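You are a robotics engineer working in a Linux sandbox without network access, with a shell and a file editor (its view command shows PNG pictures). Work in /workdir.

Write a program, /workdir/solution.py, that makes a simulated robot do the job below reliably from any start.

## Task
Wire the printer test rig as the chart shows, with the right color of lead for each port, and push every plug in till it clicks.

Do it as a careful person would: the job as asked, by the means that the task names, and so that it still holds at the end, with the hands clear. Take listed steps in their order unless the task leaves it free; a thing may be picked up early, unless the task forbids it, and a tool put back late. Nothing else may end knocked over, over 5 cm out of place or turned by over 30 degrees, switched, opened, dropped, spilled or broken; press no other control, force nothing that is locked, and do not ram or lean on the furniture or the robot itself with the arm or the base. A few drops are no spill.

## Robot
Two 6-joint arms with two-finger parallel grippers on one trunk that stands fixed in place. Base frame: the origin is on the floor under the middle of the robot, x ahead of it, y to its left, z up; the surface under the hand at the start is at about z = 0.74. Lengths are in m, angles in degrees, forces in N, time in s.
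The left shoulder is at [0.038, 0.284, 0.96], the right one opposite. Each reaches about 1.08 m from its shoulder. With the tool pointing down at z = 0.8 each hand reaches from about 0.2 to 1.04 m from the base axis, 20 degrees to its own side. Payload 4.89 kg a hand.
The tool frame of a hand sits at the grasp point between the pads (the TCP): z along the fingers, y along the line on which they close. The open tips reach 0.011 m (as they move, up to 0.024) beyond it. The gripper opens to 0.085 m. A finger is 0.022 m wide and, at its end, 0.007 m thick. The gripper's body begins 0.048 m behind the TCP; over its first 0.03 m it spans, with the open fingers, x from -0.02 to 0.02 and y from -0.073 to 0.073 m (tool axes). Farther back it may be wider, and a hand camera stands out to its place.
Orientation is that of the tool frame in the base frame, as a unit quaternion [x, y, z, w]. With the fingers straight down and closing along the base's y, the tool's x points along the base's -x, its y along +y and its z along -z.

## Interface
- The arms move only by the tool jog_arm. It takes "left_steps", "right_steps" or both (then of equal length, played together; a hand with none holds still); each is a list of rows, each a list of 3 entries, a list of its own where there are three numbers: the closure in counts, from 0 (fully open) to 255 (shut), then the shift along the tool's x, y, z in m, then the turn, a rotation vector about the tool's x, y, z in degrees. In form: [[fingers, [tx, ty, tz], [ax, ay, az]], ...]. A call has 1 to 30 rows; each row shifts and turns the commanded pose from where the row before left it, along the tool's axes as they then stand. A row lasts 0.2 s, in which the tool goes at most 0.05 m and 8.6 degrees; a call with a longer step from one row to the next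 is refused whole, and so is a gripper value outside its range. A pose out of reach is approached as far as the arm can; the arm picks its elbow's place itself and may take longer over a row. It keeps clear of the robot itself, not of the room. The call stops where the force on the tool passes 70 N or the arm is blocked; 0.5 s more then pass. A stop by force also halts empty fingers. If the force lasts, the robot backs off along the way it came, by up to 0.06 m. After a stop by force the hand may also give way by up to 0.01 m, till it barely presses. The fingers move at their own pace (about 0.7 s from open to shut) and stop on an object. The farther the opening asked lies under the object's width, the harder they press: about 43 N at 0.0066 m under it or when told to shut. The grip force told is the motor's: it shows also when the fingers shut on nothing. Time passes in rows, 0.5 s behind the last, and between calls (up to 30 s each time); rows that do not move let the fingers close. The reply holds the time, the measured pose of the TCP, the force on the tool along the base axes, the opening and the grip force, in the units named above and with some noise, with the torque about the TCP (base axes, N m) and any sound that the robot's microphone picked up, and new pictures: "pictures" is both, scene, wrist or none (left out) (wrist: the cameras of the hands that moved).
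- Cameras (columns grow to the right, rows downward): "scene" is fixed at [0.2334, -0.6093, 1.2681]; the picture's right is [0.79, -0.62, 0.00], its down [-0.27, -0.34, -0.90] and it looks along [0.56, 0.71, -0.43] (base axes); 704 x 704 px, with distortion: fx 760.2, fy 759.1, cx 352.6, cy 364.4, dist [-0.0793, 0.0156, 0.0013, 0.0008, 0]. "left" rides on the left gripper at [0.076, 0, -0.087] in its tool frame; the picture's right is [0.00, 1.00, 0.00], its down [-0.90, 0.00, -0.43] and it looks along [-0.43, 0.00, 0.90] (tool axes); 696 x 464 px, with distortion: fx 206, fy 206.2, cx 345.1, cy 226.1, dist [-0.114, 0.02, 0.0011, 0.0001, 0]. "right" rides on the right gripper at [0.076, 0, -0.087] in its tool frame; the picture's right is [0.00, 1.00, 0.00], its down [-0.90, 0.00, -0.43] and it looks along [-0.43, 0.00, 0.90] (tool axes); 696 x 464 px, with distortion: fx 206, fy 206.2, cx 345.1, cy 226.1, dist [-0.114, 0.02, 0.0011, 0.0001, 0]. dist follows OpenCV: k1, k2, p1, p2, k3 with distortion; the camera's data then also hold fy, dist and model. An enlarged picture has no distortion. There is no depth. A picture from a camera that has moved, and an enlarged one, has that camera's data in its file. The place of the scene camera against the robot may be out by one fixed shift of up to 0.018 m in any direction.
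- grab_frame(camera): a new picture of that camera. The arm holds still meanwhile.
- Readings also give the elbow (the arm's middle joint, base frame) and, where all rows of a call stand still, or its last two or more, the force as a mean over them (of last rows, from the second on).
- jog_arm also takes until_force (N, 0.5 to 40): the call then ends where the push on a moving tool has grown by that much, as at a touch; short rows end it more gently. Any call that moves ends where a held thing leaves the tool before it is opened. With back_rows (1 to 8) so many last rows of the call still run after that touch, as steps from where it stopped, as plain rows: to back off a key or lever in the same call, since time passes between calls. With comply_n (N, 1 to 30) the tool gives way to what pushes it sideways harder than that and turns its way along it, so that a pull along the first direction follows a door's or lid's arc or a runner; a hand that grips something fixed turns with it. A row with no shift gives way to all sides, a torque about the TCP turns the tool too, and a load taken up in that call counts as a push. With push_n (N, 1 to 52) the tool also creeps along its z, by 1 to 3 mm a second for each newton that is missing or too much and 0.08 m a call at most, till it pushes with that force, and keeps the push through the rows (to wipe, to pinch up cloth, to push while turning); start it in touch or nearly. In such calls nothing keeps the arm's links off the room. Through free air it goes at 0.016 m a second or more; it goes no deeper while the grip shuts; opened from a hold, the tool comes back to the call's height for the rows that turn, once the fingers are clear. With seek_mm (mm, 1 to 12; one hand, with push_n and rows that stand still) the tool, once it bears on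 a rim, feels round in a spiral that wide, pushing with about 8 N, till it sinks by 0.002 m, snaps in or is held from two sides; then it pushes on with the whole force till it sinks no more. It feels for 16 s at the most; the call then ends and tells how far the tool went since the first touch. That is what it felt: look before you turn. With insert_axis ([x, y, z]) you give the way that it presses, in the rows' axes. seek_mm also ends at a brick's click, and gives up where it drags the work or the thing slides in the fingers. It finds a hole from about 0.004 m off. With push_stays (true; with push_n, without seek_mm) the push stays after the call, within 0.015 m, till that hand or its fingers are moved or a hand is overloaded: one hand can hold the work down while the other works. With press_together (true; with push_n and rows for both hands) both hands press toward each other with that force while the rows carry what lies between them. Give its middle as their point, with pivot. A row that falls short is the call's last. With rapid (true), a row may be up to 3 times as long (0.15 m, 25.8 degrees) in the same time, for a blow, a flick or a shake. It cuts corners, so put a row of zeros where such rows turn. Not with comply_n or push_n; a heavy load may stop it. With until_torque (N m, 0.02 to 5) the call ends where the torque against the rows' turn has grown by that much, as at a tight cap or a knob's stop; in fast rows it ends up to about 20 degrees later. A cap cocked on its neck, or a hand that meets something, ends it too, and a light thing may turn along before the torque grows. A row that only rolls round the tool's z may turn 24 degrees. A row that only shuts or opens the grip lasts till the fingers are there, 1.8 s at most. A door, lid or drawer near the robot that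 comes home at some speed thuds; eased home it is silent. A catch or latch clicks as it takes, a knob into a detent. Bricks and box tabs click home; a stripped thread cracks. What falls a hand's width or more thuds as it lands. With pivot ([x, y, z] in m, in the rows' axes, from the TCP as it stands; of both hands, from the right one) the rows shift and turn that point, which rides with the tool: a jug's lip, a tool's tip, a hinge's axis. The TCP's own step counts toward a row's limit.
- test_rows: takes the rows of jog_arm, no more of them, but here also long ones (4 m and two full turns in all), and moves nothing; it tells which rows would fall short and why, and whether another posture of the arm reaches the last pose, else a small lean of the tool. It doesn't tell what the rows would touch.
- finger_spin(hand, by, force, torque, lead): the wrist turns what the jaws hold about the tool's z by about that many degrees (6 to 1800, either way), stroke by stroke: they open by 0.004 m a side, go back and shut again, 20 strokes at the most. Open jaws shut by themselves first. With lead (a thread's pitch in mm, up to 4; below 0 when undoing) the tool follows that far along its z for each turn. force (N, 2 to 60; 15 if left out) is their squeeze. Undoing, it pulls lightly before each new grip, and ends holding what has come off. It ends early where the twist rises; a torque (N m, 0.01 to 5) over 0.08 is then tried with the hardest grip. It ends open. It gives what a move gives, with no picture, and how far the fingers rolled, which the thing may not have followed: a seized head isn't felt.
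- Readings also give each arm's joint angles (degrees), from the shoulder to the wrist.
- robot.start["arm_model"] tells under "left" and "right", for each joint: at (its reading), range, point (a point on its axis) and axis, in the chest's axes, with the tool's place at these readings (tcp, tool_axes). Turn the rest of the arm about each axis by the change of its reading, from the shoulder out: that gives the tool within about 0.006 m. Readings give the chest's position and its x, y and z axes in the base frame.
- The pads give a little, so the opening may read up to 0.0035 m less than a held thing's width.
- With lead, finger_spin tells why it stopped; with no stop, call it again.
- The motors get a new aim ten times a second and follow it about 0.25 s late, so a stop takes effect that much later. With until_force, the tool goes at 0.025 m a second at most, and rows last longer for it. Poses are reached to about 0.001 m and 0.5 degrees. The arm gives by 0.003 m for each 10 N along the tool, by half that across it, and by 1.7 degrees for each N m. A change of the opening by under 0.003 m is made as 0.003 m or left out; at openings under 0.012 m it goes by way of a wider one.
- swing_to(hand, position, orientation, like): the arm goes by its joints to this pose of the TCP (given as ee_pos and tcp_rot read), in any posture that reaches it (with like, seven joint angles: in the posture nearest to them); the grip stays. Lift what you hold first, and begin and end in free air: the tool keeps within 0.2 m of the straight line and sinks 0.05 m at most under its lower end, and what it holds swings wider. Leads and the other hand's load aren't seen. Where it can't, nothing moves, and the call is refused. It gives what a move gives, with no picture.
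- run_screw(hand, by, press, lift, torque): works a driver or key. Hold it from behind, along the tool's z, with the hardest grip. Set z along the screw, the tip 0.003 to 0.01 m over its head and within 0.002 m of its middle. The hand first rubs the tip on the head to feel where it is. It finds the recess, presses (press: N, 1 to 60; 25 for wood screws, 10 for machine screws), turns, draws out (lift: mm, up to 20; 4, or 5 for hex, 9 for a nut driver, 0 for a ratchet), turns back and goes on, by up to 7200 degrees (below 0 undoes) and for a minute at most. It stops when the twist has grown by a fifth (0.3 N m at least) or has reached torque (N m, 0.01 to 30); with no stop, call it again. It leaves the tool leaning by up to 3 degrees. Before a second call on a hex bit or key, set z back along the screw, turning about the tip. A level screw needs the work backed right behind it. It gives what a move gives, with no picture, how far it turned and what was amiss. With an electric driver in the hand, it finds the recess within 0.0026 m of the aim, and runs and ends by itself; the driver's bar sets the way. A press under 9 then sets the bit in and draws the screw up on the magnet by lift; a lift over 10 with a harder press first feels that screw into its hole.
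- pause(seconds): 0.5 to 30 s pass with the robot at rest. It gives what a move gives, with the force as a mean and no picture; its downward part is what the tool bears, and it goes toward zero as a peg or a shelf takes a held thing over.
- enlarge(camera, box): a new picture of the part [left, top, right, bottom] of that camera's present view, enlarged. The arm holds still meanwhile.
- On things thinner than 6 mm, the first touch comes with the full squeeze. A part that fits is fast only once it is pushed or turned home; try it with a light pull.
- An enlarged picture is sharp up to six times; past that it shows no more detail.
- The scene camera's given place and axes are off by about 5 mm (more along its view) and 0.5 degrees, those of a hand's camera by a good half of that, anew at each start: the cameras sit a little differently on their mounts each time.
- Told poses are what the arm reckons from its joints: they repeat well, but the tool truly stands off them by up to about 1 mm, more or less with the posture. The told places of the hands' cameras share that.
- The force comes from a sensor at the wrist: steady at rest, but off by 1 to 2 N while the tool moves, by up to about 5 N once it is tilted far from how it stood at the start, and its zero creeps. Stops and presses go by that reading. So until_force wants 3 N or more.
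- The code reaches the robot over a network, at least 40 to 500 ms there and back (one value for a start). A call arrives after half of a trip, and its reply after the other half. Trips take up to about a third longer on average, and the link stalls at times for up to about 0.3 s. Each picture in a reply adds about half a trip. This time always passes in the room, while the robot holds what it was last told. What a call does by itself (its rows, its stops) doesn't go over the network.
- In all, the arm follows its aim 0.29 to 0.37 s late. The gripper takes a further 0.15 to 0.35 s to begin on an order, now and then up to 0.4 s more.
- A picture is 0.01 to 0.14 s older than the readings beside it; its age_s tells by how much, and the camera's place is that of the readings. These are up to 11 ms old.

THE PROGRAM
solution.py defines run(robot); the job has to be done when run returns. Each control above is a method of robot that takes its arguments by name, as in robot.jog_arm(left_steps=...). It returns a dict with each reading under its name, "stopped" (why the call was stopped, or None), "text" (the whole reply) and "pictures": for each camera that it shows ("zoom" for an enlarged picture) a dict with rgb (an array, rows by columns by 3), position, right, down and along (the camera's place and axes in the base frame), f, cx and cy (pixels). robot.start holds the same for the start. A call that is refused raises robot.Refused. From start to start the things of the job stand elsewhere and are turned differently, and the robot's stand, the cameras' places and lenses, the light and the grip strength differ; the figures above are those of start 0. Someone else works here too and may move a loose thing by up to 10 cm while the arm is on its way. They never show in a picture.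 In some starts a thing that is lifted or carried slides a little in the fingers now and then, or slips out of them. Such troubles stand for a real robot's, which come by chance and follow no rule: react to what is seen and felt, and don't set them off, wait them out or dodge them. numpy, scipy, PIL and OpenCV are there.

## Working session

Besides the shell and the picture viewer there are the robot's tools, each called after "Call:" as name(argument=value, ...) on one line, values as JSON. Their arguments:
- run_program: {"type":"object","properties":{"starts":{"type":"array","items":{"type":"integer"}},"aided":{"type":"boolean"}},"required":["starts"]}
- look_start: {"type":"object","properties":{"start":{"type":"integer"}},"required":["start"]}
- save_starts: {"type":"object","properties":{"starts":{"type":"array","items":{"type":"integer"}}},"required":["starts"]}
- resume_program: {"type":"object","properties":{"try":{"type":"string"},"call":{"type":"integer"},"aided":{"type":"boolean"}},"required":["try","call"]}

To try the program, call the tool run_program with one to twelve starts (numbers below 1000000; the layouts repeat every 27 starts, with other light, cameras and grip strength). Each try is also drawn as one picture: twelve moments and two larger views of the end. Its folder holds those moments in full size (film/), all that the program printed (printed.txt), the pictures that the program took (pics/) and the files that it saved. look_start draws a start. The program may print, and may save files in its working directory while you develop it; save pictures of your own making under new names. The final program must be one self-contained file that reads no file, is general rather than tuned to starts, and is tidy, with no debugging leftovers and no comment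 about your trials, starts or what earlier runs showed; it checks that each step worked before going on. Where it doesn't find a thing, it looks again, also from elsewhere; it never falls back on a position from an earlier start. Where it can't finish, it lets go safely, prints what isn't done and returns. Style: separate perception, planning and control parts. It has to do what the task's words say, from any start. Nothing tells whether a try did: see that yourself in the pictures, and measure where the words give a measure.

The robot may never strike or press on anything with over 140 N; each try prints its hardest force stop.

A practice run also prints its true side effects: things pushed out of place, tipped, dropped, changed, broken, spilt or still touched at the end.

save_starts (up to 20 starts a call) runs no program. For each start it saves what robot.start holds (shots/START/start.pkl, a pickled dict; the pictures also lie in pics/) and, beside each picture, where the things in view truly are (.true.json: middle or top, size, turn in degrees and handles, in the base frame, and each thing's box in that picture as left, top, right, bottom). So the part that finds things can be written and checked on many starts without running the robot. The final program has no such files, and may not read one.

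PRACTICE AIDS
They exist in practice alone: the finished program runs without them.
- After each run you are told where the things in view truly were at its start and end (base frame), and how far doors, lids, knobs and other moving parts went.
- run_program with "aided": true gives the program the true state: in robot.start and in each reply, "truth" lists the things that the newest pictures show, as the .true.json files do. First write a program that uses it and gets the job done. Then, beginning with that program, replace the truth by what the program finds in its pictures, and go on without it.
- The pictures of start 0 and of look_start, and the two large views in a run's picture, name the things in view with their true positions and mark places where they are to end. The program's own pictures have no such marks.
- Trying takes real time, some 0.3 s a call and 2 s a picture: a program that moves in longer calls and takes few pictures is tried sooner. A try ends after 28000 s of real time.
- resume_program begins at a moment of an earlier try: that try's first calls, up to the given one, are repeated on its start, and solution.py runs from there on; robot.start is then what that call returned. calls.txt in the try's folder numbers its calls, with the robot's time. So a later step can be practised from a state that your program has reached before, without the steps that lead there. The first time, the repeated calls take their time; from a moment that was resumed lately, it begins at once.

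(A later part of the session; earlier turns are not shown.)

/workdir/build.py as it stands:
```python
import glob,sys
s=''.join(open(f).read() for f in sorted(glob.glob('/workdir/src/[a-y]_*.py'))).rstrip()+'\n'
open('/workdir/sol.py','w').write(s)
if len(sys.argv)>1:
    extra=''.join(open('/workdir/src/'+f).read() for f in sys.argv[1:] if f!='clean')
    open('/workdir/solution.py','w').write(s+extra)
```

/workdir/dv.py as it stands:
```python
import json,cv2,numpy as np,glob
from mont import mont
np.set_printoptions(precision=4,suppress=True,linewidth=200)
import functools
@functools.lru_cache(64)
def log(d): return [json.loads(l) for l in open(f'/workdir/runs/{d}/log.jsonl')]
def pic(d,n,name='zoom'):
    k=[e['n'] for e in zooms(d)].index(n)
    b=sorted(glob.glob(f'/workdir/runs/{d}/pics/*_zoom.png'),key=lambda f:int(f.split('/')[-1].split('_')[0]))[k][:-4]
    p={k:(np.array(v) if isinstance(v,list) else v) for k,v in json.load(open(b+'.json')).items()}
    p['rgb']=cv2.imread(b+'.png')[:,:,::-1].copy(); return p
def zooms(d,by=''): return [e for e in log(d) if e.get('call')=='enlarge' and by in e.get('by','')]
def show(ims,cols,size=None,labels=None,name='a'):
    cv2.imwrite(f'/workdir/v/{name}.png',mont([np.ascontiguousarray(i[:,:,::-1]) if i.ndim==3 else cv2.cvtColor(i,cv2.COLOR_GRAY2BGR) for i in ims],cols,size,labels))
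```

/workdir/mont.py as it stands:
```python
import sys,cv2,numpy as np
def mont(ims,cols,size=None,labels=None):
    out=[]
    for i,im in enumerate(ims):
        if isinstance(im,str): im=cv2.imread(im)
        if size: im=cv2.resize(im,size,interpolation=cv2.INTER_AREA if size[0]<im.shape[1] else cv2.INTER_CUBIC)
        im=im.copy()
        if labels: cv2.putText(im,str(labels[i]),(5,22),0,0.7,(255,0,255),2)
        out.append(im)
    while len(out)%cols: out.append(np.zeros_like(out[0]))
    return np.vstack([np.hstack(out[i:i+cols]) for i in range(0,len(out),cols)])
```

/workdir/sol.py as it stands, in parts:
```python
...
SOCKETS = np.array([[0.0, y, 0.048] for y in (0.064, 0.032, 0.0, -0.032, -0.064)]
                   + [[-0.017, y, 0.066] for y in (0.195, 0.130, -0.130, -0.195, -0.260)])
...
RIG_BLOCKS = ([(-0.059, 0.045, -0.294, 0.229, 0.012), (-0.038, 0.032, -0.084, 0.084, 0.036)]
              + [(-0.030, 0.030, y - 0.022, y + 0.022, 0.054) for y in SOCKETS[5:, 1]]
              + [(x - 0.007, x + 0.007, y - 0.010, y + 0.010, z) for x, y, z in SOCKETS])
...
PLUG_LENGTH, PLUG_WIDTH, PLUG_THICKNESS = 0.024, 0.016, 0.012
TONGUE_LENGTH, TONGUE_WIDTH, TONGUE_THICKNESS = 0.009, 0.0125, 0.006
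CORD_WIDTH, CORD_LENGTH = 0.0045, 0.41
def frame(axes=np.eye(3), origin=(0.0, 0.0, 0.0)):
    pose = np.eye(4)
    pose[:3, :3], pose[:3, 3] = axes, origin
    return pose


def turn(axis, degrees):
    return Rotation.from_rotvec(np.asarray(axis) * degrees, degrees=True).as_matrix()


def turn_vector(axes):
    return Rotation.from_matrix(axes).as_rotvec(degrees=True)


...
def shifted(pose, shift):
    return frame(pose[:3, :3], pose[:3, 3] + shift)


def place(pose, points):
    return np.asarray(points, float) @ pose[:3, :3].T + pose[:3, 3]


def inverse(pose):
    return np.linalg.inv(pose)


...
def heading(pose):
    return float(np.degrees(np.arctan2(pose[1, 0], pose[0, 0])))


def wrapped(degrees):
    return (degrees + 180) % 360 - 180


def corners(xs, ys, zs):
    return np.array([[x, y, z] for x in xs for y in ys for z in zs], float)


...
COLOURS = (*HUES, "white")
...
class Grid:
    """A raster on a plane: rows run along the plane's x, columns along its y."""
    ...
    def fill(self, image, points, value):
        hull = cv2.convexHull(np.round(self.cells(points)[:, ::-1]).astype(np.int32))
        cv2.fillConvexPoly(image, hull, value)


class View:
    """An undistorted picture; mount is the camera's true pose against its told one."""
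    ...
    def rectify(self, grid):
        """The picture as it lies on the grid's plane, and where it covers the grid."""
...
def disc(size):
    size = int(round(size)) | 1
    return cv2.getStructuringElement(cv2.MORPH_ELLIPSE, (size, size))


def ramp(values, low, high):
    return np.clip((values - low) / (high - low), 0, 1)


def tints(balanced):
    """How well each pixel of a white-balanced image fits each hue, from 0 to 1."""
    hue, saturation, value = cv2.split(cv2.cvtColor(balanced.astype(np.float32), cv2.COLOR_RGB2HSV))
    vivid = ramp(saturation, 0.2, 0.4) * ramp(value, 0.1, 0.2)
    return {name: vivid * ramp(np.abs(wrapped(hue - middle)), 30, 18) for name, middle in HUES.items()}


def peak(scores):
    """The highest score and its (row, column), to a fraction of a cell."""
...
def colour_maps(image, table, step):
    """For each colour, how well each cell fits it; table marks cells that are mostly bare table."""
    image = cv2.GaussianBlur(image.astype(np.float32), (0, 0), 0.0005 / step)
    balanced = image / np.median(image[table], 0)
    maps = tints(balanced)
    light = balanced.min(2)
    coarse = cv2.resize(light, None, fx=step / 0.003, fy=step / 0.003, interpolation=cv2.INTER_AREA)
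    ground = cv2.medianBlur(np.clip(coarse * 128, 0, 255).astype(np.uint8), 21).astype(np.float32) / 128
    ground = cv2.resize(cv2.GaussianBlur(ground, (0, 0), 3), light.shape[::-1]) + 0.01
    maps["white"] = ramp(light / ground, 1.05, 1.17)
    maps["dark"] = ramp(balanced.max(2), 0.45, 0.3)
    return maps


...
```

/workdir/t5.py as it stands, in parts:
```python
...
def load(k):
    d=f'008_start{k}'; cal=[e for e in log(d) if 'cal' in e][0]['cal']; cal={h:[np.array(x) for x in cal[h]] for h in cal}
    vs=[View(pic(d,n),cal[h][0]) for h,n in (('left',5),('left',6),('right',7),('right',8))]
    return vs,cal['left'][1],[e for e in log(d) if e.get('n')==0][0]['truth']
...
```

View /workdir/v/a.png

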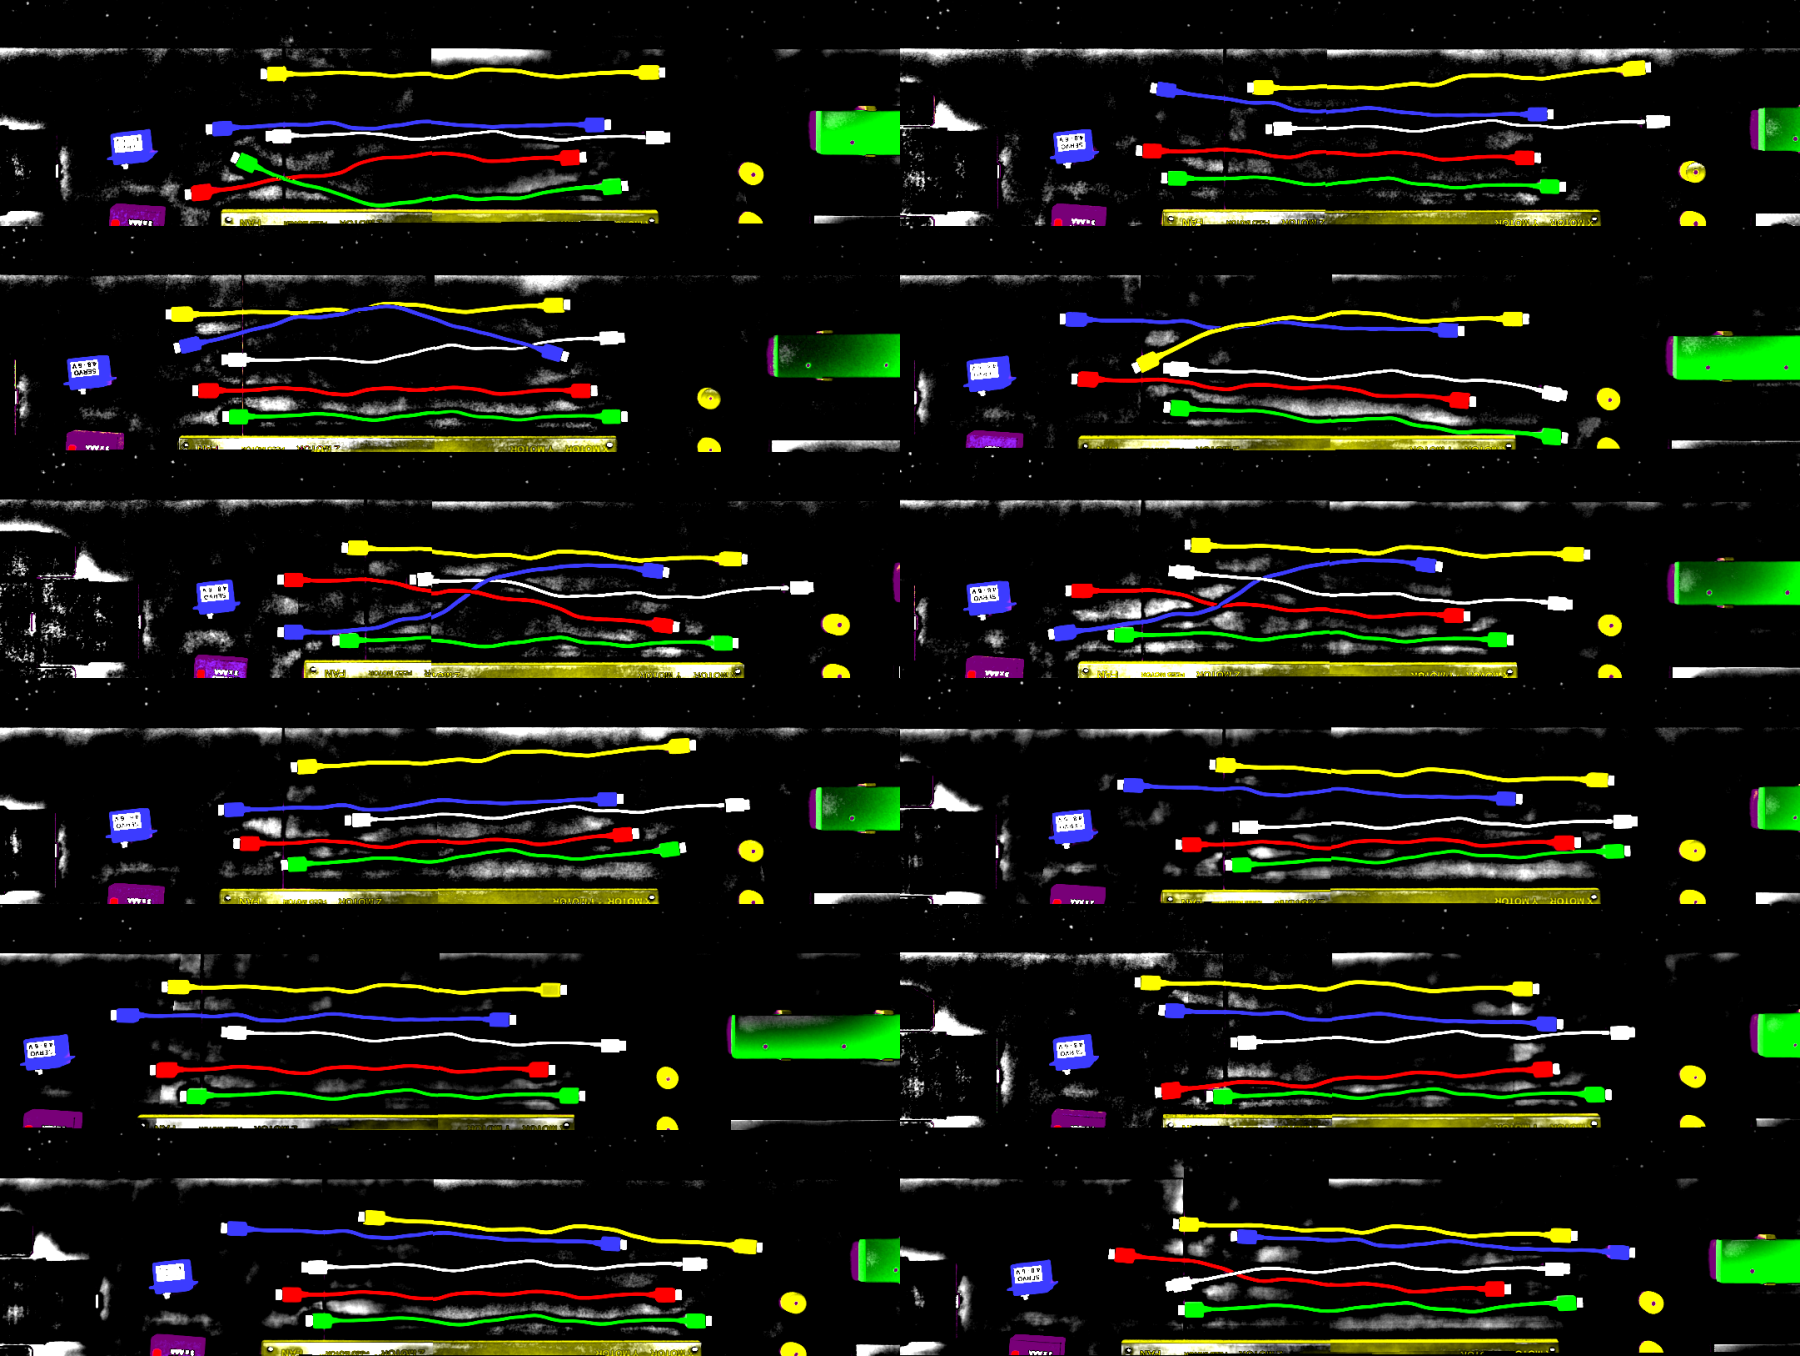

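```bash
cd /workdir; cat > t6.py <<'EOF'
from sol import *
import pickle,json,glob
np.set_printoptions(precision=3,suppress=True,linewidth=200)
def grasp(phi=45):
    s,c=np.sin(np.radians(phi)),np.cos(np.radians(phi)); z=s*X-c*Z; x=c*X+s*Z
    return frame(np.stack([x,np.cross(z,x),z],1),-0.012*X-0.005*Z-0.024*z+0.011*x)
def fk(m,q):
    T=np.eye(4)
    for p,a,d in zip(m['point'],m['axis'],q-np.array(m['at'])):
        R=turn(a,d); T=T@frame(R,np.array(p)-R@p)
    return frame(origin=(0,0,0.96))@T@frame(np.array(m['tool_axes']).T,m['tcp'])
def ik(m,G,q0):
    lo,hi=np.array(m['range']).T; hi=hi+1e-6
    f=lambda q:(lambda E:np.r_[E[:3,3],np.radians(turn_vector(E[:3,:3]))*0.2])(inverse(G)@fk(m,q))*1000
    r=least_squares(f,np.clip(q0,lo+1e-7,hi-1e-7),bounds=(lo,hi)); return r.x,np.linalg.norm(r.fun)
for k in range(27):
    s=pickle.load(open(f'shots/{k}/start.pkl','rb')); T={}
    for f in glob.glob(f'shots/{k}/pics/*.true.json'):
        j=json.load(open(f)); j=j if isinstance(j,list) else j['things']
        for t in j: T.setdefault(t['name'],{})[tuple(t.get('centre',t.get('middle',[0])))]=t
    if 'servo' in T: c=list(T['servo'])[0]; rig=(c[0]+0.132,c[1]+0.4)
    elif 'knurled nut' in T: c=min(T['knurled nut']); rig=(c[0]+0.104,c[1]-0.34)
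    else: print(k,list(T)); continue
    out=[]
    for h,sk in (('right',0),('left',4)):
        P=frame(np.stack([-Z,-Y*-1*-1,-X],1),np.r_[rig,0.74]+SOCKETS[sk]); P[:3,1]=np.cross(P[:3,2],P[:3,0])
        for dz in (0,0.06):
            q,e=ik(s['arm_model'][h],shifted(P,dz*Z)@grasp(),[20,50,0,70,165,100,10]); out.append((int(q[3]),round(float(e))))
    pk=[]
    for c,t in T.get('motor plug',{}).items():
        y=np.radians(t['yaw']); a=np.array([-np.sin(y),np.cos(y),0]); h='left' if a[1]>0 else 'right'
        P=frame(np.stack([a,np.cross(Z,a),Z],1),np.array(c)+0.0105*a)
        q,e=ik(s['arm_model'][h],shifted(P,0.08*Z)@grasp(),[18,46,0,87,115,132,-64] if h=='left' else [22,49,0,79,107,130,-58]); pk.append((int(q[3]),round(float(e)),h[0],c[:2]))
    print(k,np.round(rig,3),out,min(pk),len(pk))
EOF
python t6.py
```

```text
0 [0.894 0.04 ] [(48, 0), (49, 0), (62, 0), (63, 0)] (32, 1, 'r', (0.779, -0.224)) 10
1 [0.844 0.09 ] [(50, 0), (51, 0), (79, 0), (80, 0)] (52, 0, 'r', (0.689, -0.063)) 10
2 [ 0.844 -0.01 ] [(68, 0), (69, 0), (65, 0), (66, 0)] (61, 0, 'l', (0.762, 0.213)) 10
3 [ 0.894 -0.01 ] [(58, 0), (58, 0), (54, 0), (54, 0)] (41, 0, 'r', (0.802, -0.184)) 10
4 [0.844 0.14 ] [(37, 0), (38, 0), (85, 0), (85, 0)] (40, 0, 'r', (0.689, -0.011)) 10
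5 [ 0.844 -0.01 ] [(68, 0), (69, 0), (65, 0), (66, 0)] (60, 0, 'l', (0.729, 0.144)) 10
6 [0.844 0.04 ] [(60, 0), (61, 0), (73, 0), (73, 0)] (55, 0, 'r', (0.703, -0.088)) 10
7 [0.844 0.09 ] [(50, 0), (51, 0), (79, 0), (80, 0)] (47, 0, 'r', (0.755, -0.11)) 10
8 [ 0.894 -0.06 ] [(65, 0), (66, 0), (44, 0), (44, 0)] (38, 0, 'l', (0.812, 0.163)) 10
9 [0.894 0.09 ] [(36, 0), (36, 0), (69, 0), (70, 0)] (31, 1, 'r', (0.812, -0.134)) 10
10 [0.844 0.09 ] [(50, 0), (51, 0), (79, 0), (80, 0)] (47, 0, 'r', (0.762, -0.134)) 10
11 [0.894 0.04 ] [(48, 0), (49, 0), (62, 0), (63, 0)] (45, 0, 'r', (0.798, -0.168)) 10
12 [0.894 0.09 ] [(36, 0), (36, 0), (69, 0), (70, 0)] (17, 10, 'r', (0.797, -0.072)) 10
13 [0.894 0.04 ] [(48, 0), (49, 0), (62, 0), (63, 0)] (37, 0, 'l', (0.795, 0.248)) 10
14 [ 0.844 -0.01 ] [(68, 0), (69, 0), (65, 0), (66, 0)] (55, 0, 'l', (0.741, 0.142)) 10
15 [0.844 0.09 ] [(50, 0), (51, 0), (79, 0), (80, 0)] (46, 0, 'r', (0.673, -0.039)) 10
16 [0.844 0.09 ] [(50, 0), (51, 0), (79, 0), (80, 0)] (47, 0, 'r', (0.692, -0.078)) 10
17 [0.894 0.09 ] [(36, 0), (36, 0), (69, 0), (70, 0)] (22, 5, 'r', (0.801, -0.076)) 10
18 [0.894 0.09 ] [(36, 0), (36, 0), (69, 0), (70, 0)] (31, 1, 'r', (0.812, -0.134)) 10
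19 [0.894 0.04 ] [(48, 0), (49, 0), (62, 0), (63, 0)] (29, 2, 'r', (0.799, -0.123)) 10
20 [ 0.844 -0.01 ] [(68, 0), (69, 0), (65, 0), (66, 0)] (55, 0, 'r', (0.756, -0.181)) 10
21 [0.844 0.14 ] [(37, 0), (38, 0), (85, 0), (85, 0)] (34, 0, 'r', (0.63, -0.012)) 10
22 [0.844 0.09 ] [(50, 0), (51, 0), (79, 0), (80, 0)] (33, 1, 'r', (0.739, -0.112)) 10
23 [ 0.844 -0.06 ] [(75, 0), (76, 0), (56, 0), (57, 0)] (40, 0, 'l', (0.721, 0.065)) 10
24 [ 0.844 -0.06 ] [(75, 0), (76, 0), (56, 0), (57, 0)] (44, 0, 'l', (0.729, 0.085)) 10
25 [ 0.844 -0.01 ] [(68, 0), (69, 0), (65, 0), (66, 0)] (56, 0, 'l', (0.737, 0.15)) 10
26 [0.894 0.04 ] [(48, 0), (49, 0), (62, 0), (63, 0)] (42, 0, 'r', (0.812, -0.184)) 10
```

```bash
cd /workdir; cat > src/e_table.py <<'EOF'

# ----------------------------------------------------------------------------
# Perception: the leads on the table
# ----------------------------------------------------------------------------

def colour_maps(image, table, step):
    """For each colour, how well each cell fits it; table marks cells that are mostly bare table."""
    image = cv2.GaussianBlur(image.astype(np.float32), (0, 0), 0.0005 / step)
    level = np.median(image[table], 0)
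    balanced = image / level
    maps = tints(balanced)
    maps["dark"] = ramp(balanced.max(2), 0.45, 0.3)
    light = balanced.min(2)
    covered = cv2.dilate((sum(maps.values()) > 0.3).astype(np.uint8), disc(0.012 / step)) > 0
    coarse = cv2.resize(np.where(covered | ~table, 1, light), None, fx=step / 0.003, fy=step / 0.003,
                        interpolation=cv2.INTER_AREA)
    ground = cv2.medianBlur(np.clip(coarse * 128, 64, 255).astype(np.uint8), 25).astype(np.float32) / 128
    ground = cv2.resize(cv2.GaussianBlur(ground, (0, 0), 3), light.shape[::-1])
    headroom = np.clip(250 / level.max() / ground - 1, 0.15, 0.36)
    maps["white"] = ramp((light / ground - 1) / headroom, 0.35, 0.7)
    return maps


class PlugPattern:
    """Weights that tell a plug lying on the table from whatever else has its colour."""

    def __init__(self, step):
        self.xs, self.ys = (-0.046, 0.018), (-0.014, 0.014)
        grid = Grid(np.eye(4), self.xs, self.ys, step)
        x, y, _ = np.moveaxis(grid.points(np.moveaxis(np.indices(grid.shape), 0, -1)), -1, 0)

        def patch(back, front, inner, outer):
            weights = (ramp(x, back - step, back + step) * ramp(x, front + step, front - step)
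                       * ramp(abs(y), inner - step, inner + step) * ramp(abs(y), outer + step, outer - step))
            return (weights / weights.sum()).astype(np.float32)

        half = PLUG_WIDTH / 2
        self.body = patch(-PLUG_LENGTH, 0, -1, half)
        self.around = (2 * patch(-PLUG_LENGTH, 0.008, half + 0.001, half + 0.005)
                       + patch(-PLUG_LENGTH - 0.012, -PLUG_LENGTH - 0.001, 0.0045, 0.011)
                       + patch(TONGUE_LENGTH + 0.002, 0.017, -1, half)) / 4
        self.cord = patch(-0.044, -PLUG_LENGTH - 0.002, -1, 0.0015)
        self.tongue = patch(0.001, TONGUE_LENGTH, -1, TONGUE_WIDTH / 2)

    def weights(self, colour):
        """The weights for the colour's own map and for the white one."""
        own = 0.6 * self.body - 0.7 * self.around + 0.2 * self.cord
        return own if colour == "white" else own - 0.15 * self.tongue, 0.2 * self.tongue


class TableMap:
    """The table from above as colour maps, each cell taken from the nearest view."""

    def __init__(self, views, grid, rig):
        self.grid, self.rig, self.pattern = grid, rig, PlugPattern(grid.step)
        points = grid.points(np.moveaxis(np.indices(grid.shape), 0, -1))
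        self.board = np.zeros(grid.shape, np.uint8)
        grid.fill(self.board, place(rig, corners(RIG_BLOCKS[0][:2], RIG_BLOCKS[0][2:4], [0])), 1)
        self.maps = {name: np.zeros(grid.shape, np.float32) for name in (*COLOURS, "dark")}
        nearest = np.full(grid.shape, np.inf)
        for view in views:
            image, seen = view.rectify(grid)
            table = seen & (self.board == 0)
            if np.count_nonzero(table) > 1000:
                away = np.linalg.norm(points - view.pose[:3, 3], axis=2)
                chosen = seen & (away < nearest)
                nearest[chosen] = away[chosen]
                for name, values in colour_maps(image, table, grid.step).items():
                    self.maps[name][chosen] = values[chosen]
        self.seen = np.isfinite(nearest)
        self.plugs = {colour: self.find_plugs(colour) for colour in COLOURS}

    def sample(self, image, points):
        cells = self.grid.cells(points).astype(np.float32)
        return cv2.remap(image, cells[..., 1], cells[..., 0], cv2.INTER_LINEAR)

    def match(self, colour, middle, yaw, reach):
        """The best score and pose of a plug that points at this yaw, its middle near a point."""
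        axes, pattern = turn(Z, yaw), self.pattern
        pose = frame(axes, middle + axes[:, 0] * PLUG_LENGTH / 2)
        patch = Grid(pose, *(np.add(span, (-reach, reach)) for span in (pattern.xs, pattern.ys)), self.grid.step)
        origin, row, column = self.grid.cells(patch.points([[0, 0], [1, 0], [0, 1]]))[:, ::-1]
        warp = np.stack([column - origin, row - origin, origin], 1)
        scores = sum(cv2.matchTemplate(cv2.warpAffine(self.maps[name], warp, patch.shape[::-1],
                                                      flags=cv2.INTER_LINEAR | cv2.WARP_INVERSE_MAP),
                                       weights, cv2.TM_CCORR)
                     for name, weights in zip((colour, "white"), pattern.weights(colour)))
        score, cell = peak(scores)
        return score, frame(axes, place(pose, [*(cell * patch.step - reach), 0]))

    def find_plugs(self, colour):
        """The poses of up to two plugs of a colour that lie on the table, the clearer one first."""
        step, found = self.grid.step, []
        solid = cv2.blur(self.maps[colour] * (self.board == 0), (int(0.011 / step),) * 2) > 0.75
        count, _, stats, middles = cv2.connectedComponentsWithStats(solid.astype(np.uint8))
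        for index in range(1, count):
            if 1e-5 < stats[index, cv2.CC_STAT_AREA] * step ** 2 < 8e-4:
                middle = self.grid.points(middles[index, ::-1])
                _, pose = max((self.match(colour, middle, yaw, 0.008) for yaw in range(0, 360, 15)),
                              key=lambda fit: fit[0])
                middle = place(pose, -X * PLUG_LENGTH / 2)
                found.append(max((self.match(colour, middle, heading(pose) + yaw, 0.003)
                                  for yaw in np.arange(-12, 12.1, 1.5)), key=lambda fit: fit[0]))
        found = sorted((fit for fit in found if fit[0] > 0.6), key=lambda fit: -fit[0])[:2]
        return [frame(pose[:3, :3], [*pose[:2, 3], self.rig[2, 3] + PLUG_THICKNESS / 2]) for _, pose in found]

    def uncovered(self, colour):
        """True if the lead shows unbroken from plug to plug, so that no other lies across it."""
        parts = cv2.connectedComponents(cv2.dilate((self.maps[colour] > 0.5).astype(np.uint8),
                                                   np.ones((2, 2), np.uint8)))[1]
        cells = [self.grid.cells(place(plug, -X * PLUG_LENGTH / 2)).astype(int) for plug in self.plugs[colour]]
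        return len(cells) == 2 and parts[tuple(cells[0])] == parts[tuple(cells[1])]

    def cord_from(self, colour, plug, length):
        """Poses along the cord behind a plug, 5 mm apart, x pointing back towards the plug."""
        at, poses = shifted(plug, -plug[:3, 0] * PLUG_LENGTH), []
        bends = [frame(turn(Z, bend)) for bend in sorted(range(-30, 31, 3), key=abs)]
        ahead = corners(np.linspace(-0.012, -0.004, 5), (-0.0015, 0, 0.0015), [0])
        while len(poses) * 0.005 < length:
            fits = self.sample(self.maps[colour], np.array([place(at @ bend, ahead) for bend in bends])).mean(1)
            if fits.max() < 0.4:
                break
            at = at @ bends[int(fits.argmax())] @ frame(origin=-0.005 * X)
            poses.append(at)
        return poses

    def heights(self, colour, plug):
        """How high things stand over the table, leaving out one plug and its cord."""
        grid, step = self.grid, self.grid.step
        body = corners((-PLUG_LENGTH, TONGUE_LENGTH), (-PLUG_WIDTH / 2, PLUG_WIDTH / 2), [0])
        bodies, own = np.zeros((2, *grid.shape), np.uint8)
        for other in (other for plugs in self.plugs.values() for other in plugs):
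            grid.fill(own if other is plug else bodies, place(other, body), 1)
        near_plugs = cv2.dilate(bodies | own, disc(0.012 / step)) > 0
        free = cv2.dilate(self.board, disc(0.008 / step)) == 0
        heights = np.zeros(grid.shape, np.float32)
        for name, values in self.maps.items():
            mask = (values > 0.6) & free
            bulky = cv2.morphologyEx((mask & ~near_plugs).astype(np.uint8), cv2.MORPH_OPEN, disc(0.009 / step))
            heights = np.maximum(heights, 0.025 * bulky)
            if name in COLOURS and name != colour:
                thin = cv2.morphologyEx((mask & (own == 0)).astype(np.uint8), cv2.MORPH_OPEN, disc(0.002 / step))
                heights = np.maximum(heights, CORD_WIDTH * thin)
        heights = np.maximum(heights, PLUG_THICKNESS * bodies).astype(np.float32)
        return cv2.dilate(heights, disc(0.003 / step))

EOF
python build.py; cat > t5.py <<'EOF'
from dv import *
from sol import *
import time
def load(k):
    d=f'008_start{k}'; cal=[e for e in log(d) if 'cal' in e][0]['cal']; cal={h:[np.array(x) for x in cal[h]] for h in cal}
    vs=[View(pic(d,n),cal[h][0]) for h,n in (('left',5),('left',6),('right',7),('right',8))]
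    return vs,cal['left'][1],[e for e in log(d) if e.get('n')==0][0]['truth']
PAL=dict(red=(255,0,0),yellow=(255,255,0),green=(0,255,0),blue=(60,60,255),white=(255,255,255),dark=(120,0,120))
def paint(maps): return np.clip(sum(maps[c][...,None]*np.array(PAL[c]) for c in maps),0,255).astype(np.uint8)
if __name__=='__main__':
  ims=[];E=[]
  for k in range(12):
    vs,rig,T=load(k)
    g=Grid(frame(origin=(rig[0,3],0,0.746)),(-0.31,-0.04),(-0.52,0.56),0.001)
    t=time.time(); m=TableMap(vs,g,rig); t=time.time()-t; ims.append(paint(m.maps))
    TP=[t_ for t_ in T if t_['name']=='motor plug']; o=[]
    for c in COLOURS:
        o.append(c[0]+str(len(m.plugs[c]))+'U'*int(m.uncovered(c)))
        for p in m.plugs[c]:
            ce=place(p,-0.0105*X); tp=min(TP,key=lambda t:np.linalg.norm(ce-t['centre']))
            sc=m.match(c,place(p,-0.012*X),heading(p),0.002)[0]
            E.append([*((ce-tp['centre'])[:2]*1e3),wrapped(heading(p)-90-tp['yaw']),sc,c=='white',len(m.cord_from(c,p,0.1))])
    print(k,round(t,2),*o)
  E=np.array(E); print(np.abs(E).max(0),E.std(0),np.sort(E[:,3])[:8],E[E[:,4]>0,3].min(),np.sort(E[:,5])[:10])
  show(ims[:6],2,(800,200))
EOF
python t5.py
```

```text
0 0.8 r2 y2U g2U b2U w2U
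1 0.89 r2U y2U g2U b2U w2
2 0.76 r2U y2 g2U b2U w2
3 0.74 r2U y2U g2U b2 w2U
4 0.96 r2U y2U g2U b2 w2
5 0.85 r2 y2U g2U b2 w2U
6 0.85 r2U y2U g2U b2U w2U
7 0.86 r2U y2U g2U b2U w2U
8 0.71 r2U y2U g2U b2U w2U
9 0.84 r2U y2U g2U b2U w2U
10 0.91 r2U y2U g2U b2U w2U
11 0.74 r2 y2U g2U b2U w2U
[ 1.9528  3.6131  6.5     0.9459  1.     20.    ] [0.7681 1.178  1.1053 0.0267 0.4    1.145 ] [0.811  0.8293 0.8363 0.8386 0.8458 0.8502 0.8505 0.8537] 0.8110483288764954 [10. 14. 15. 20. 20. 20. 20. 20. 20. 20.]
```

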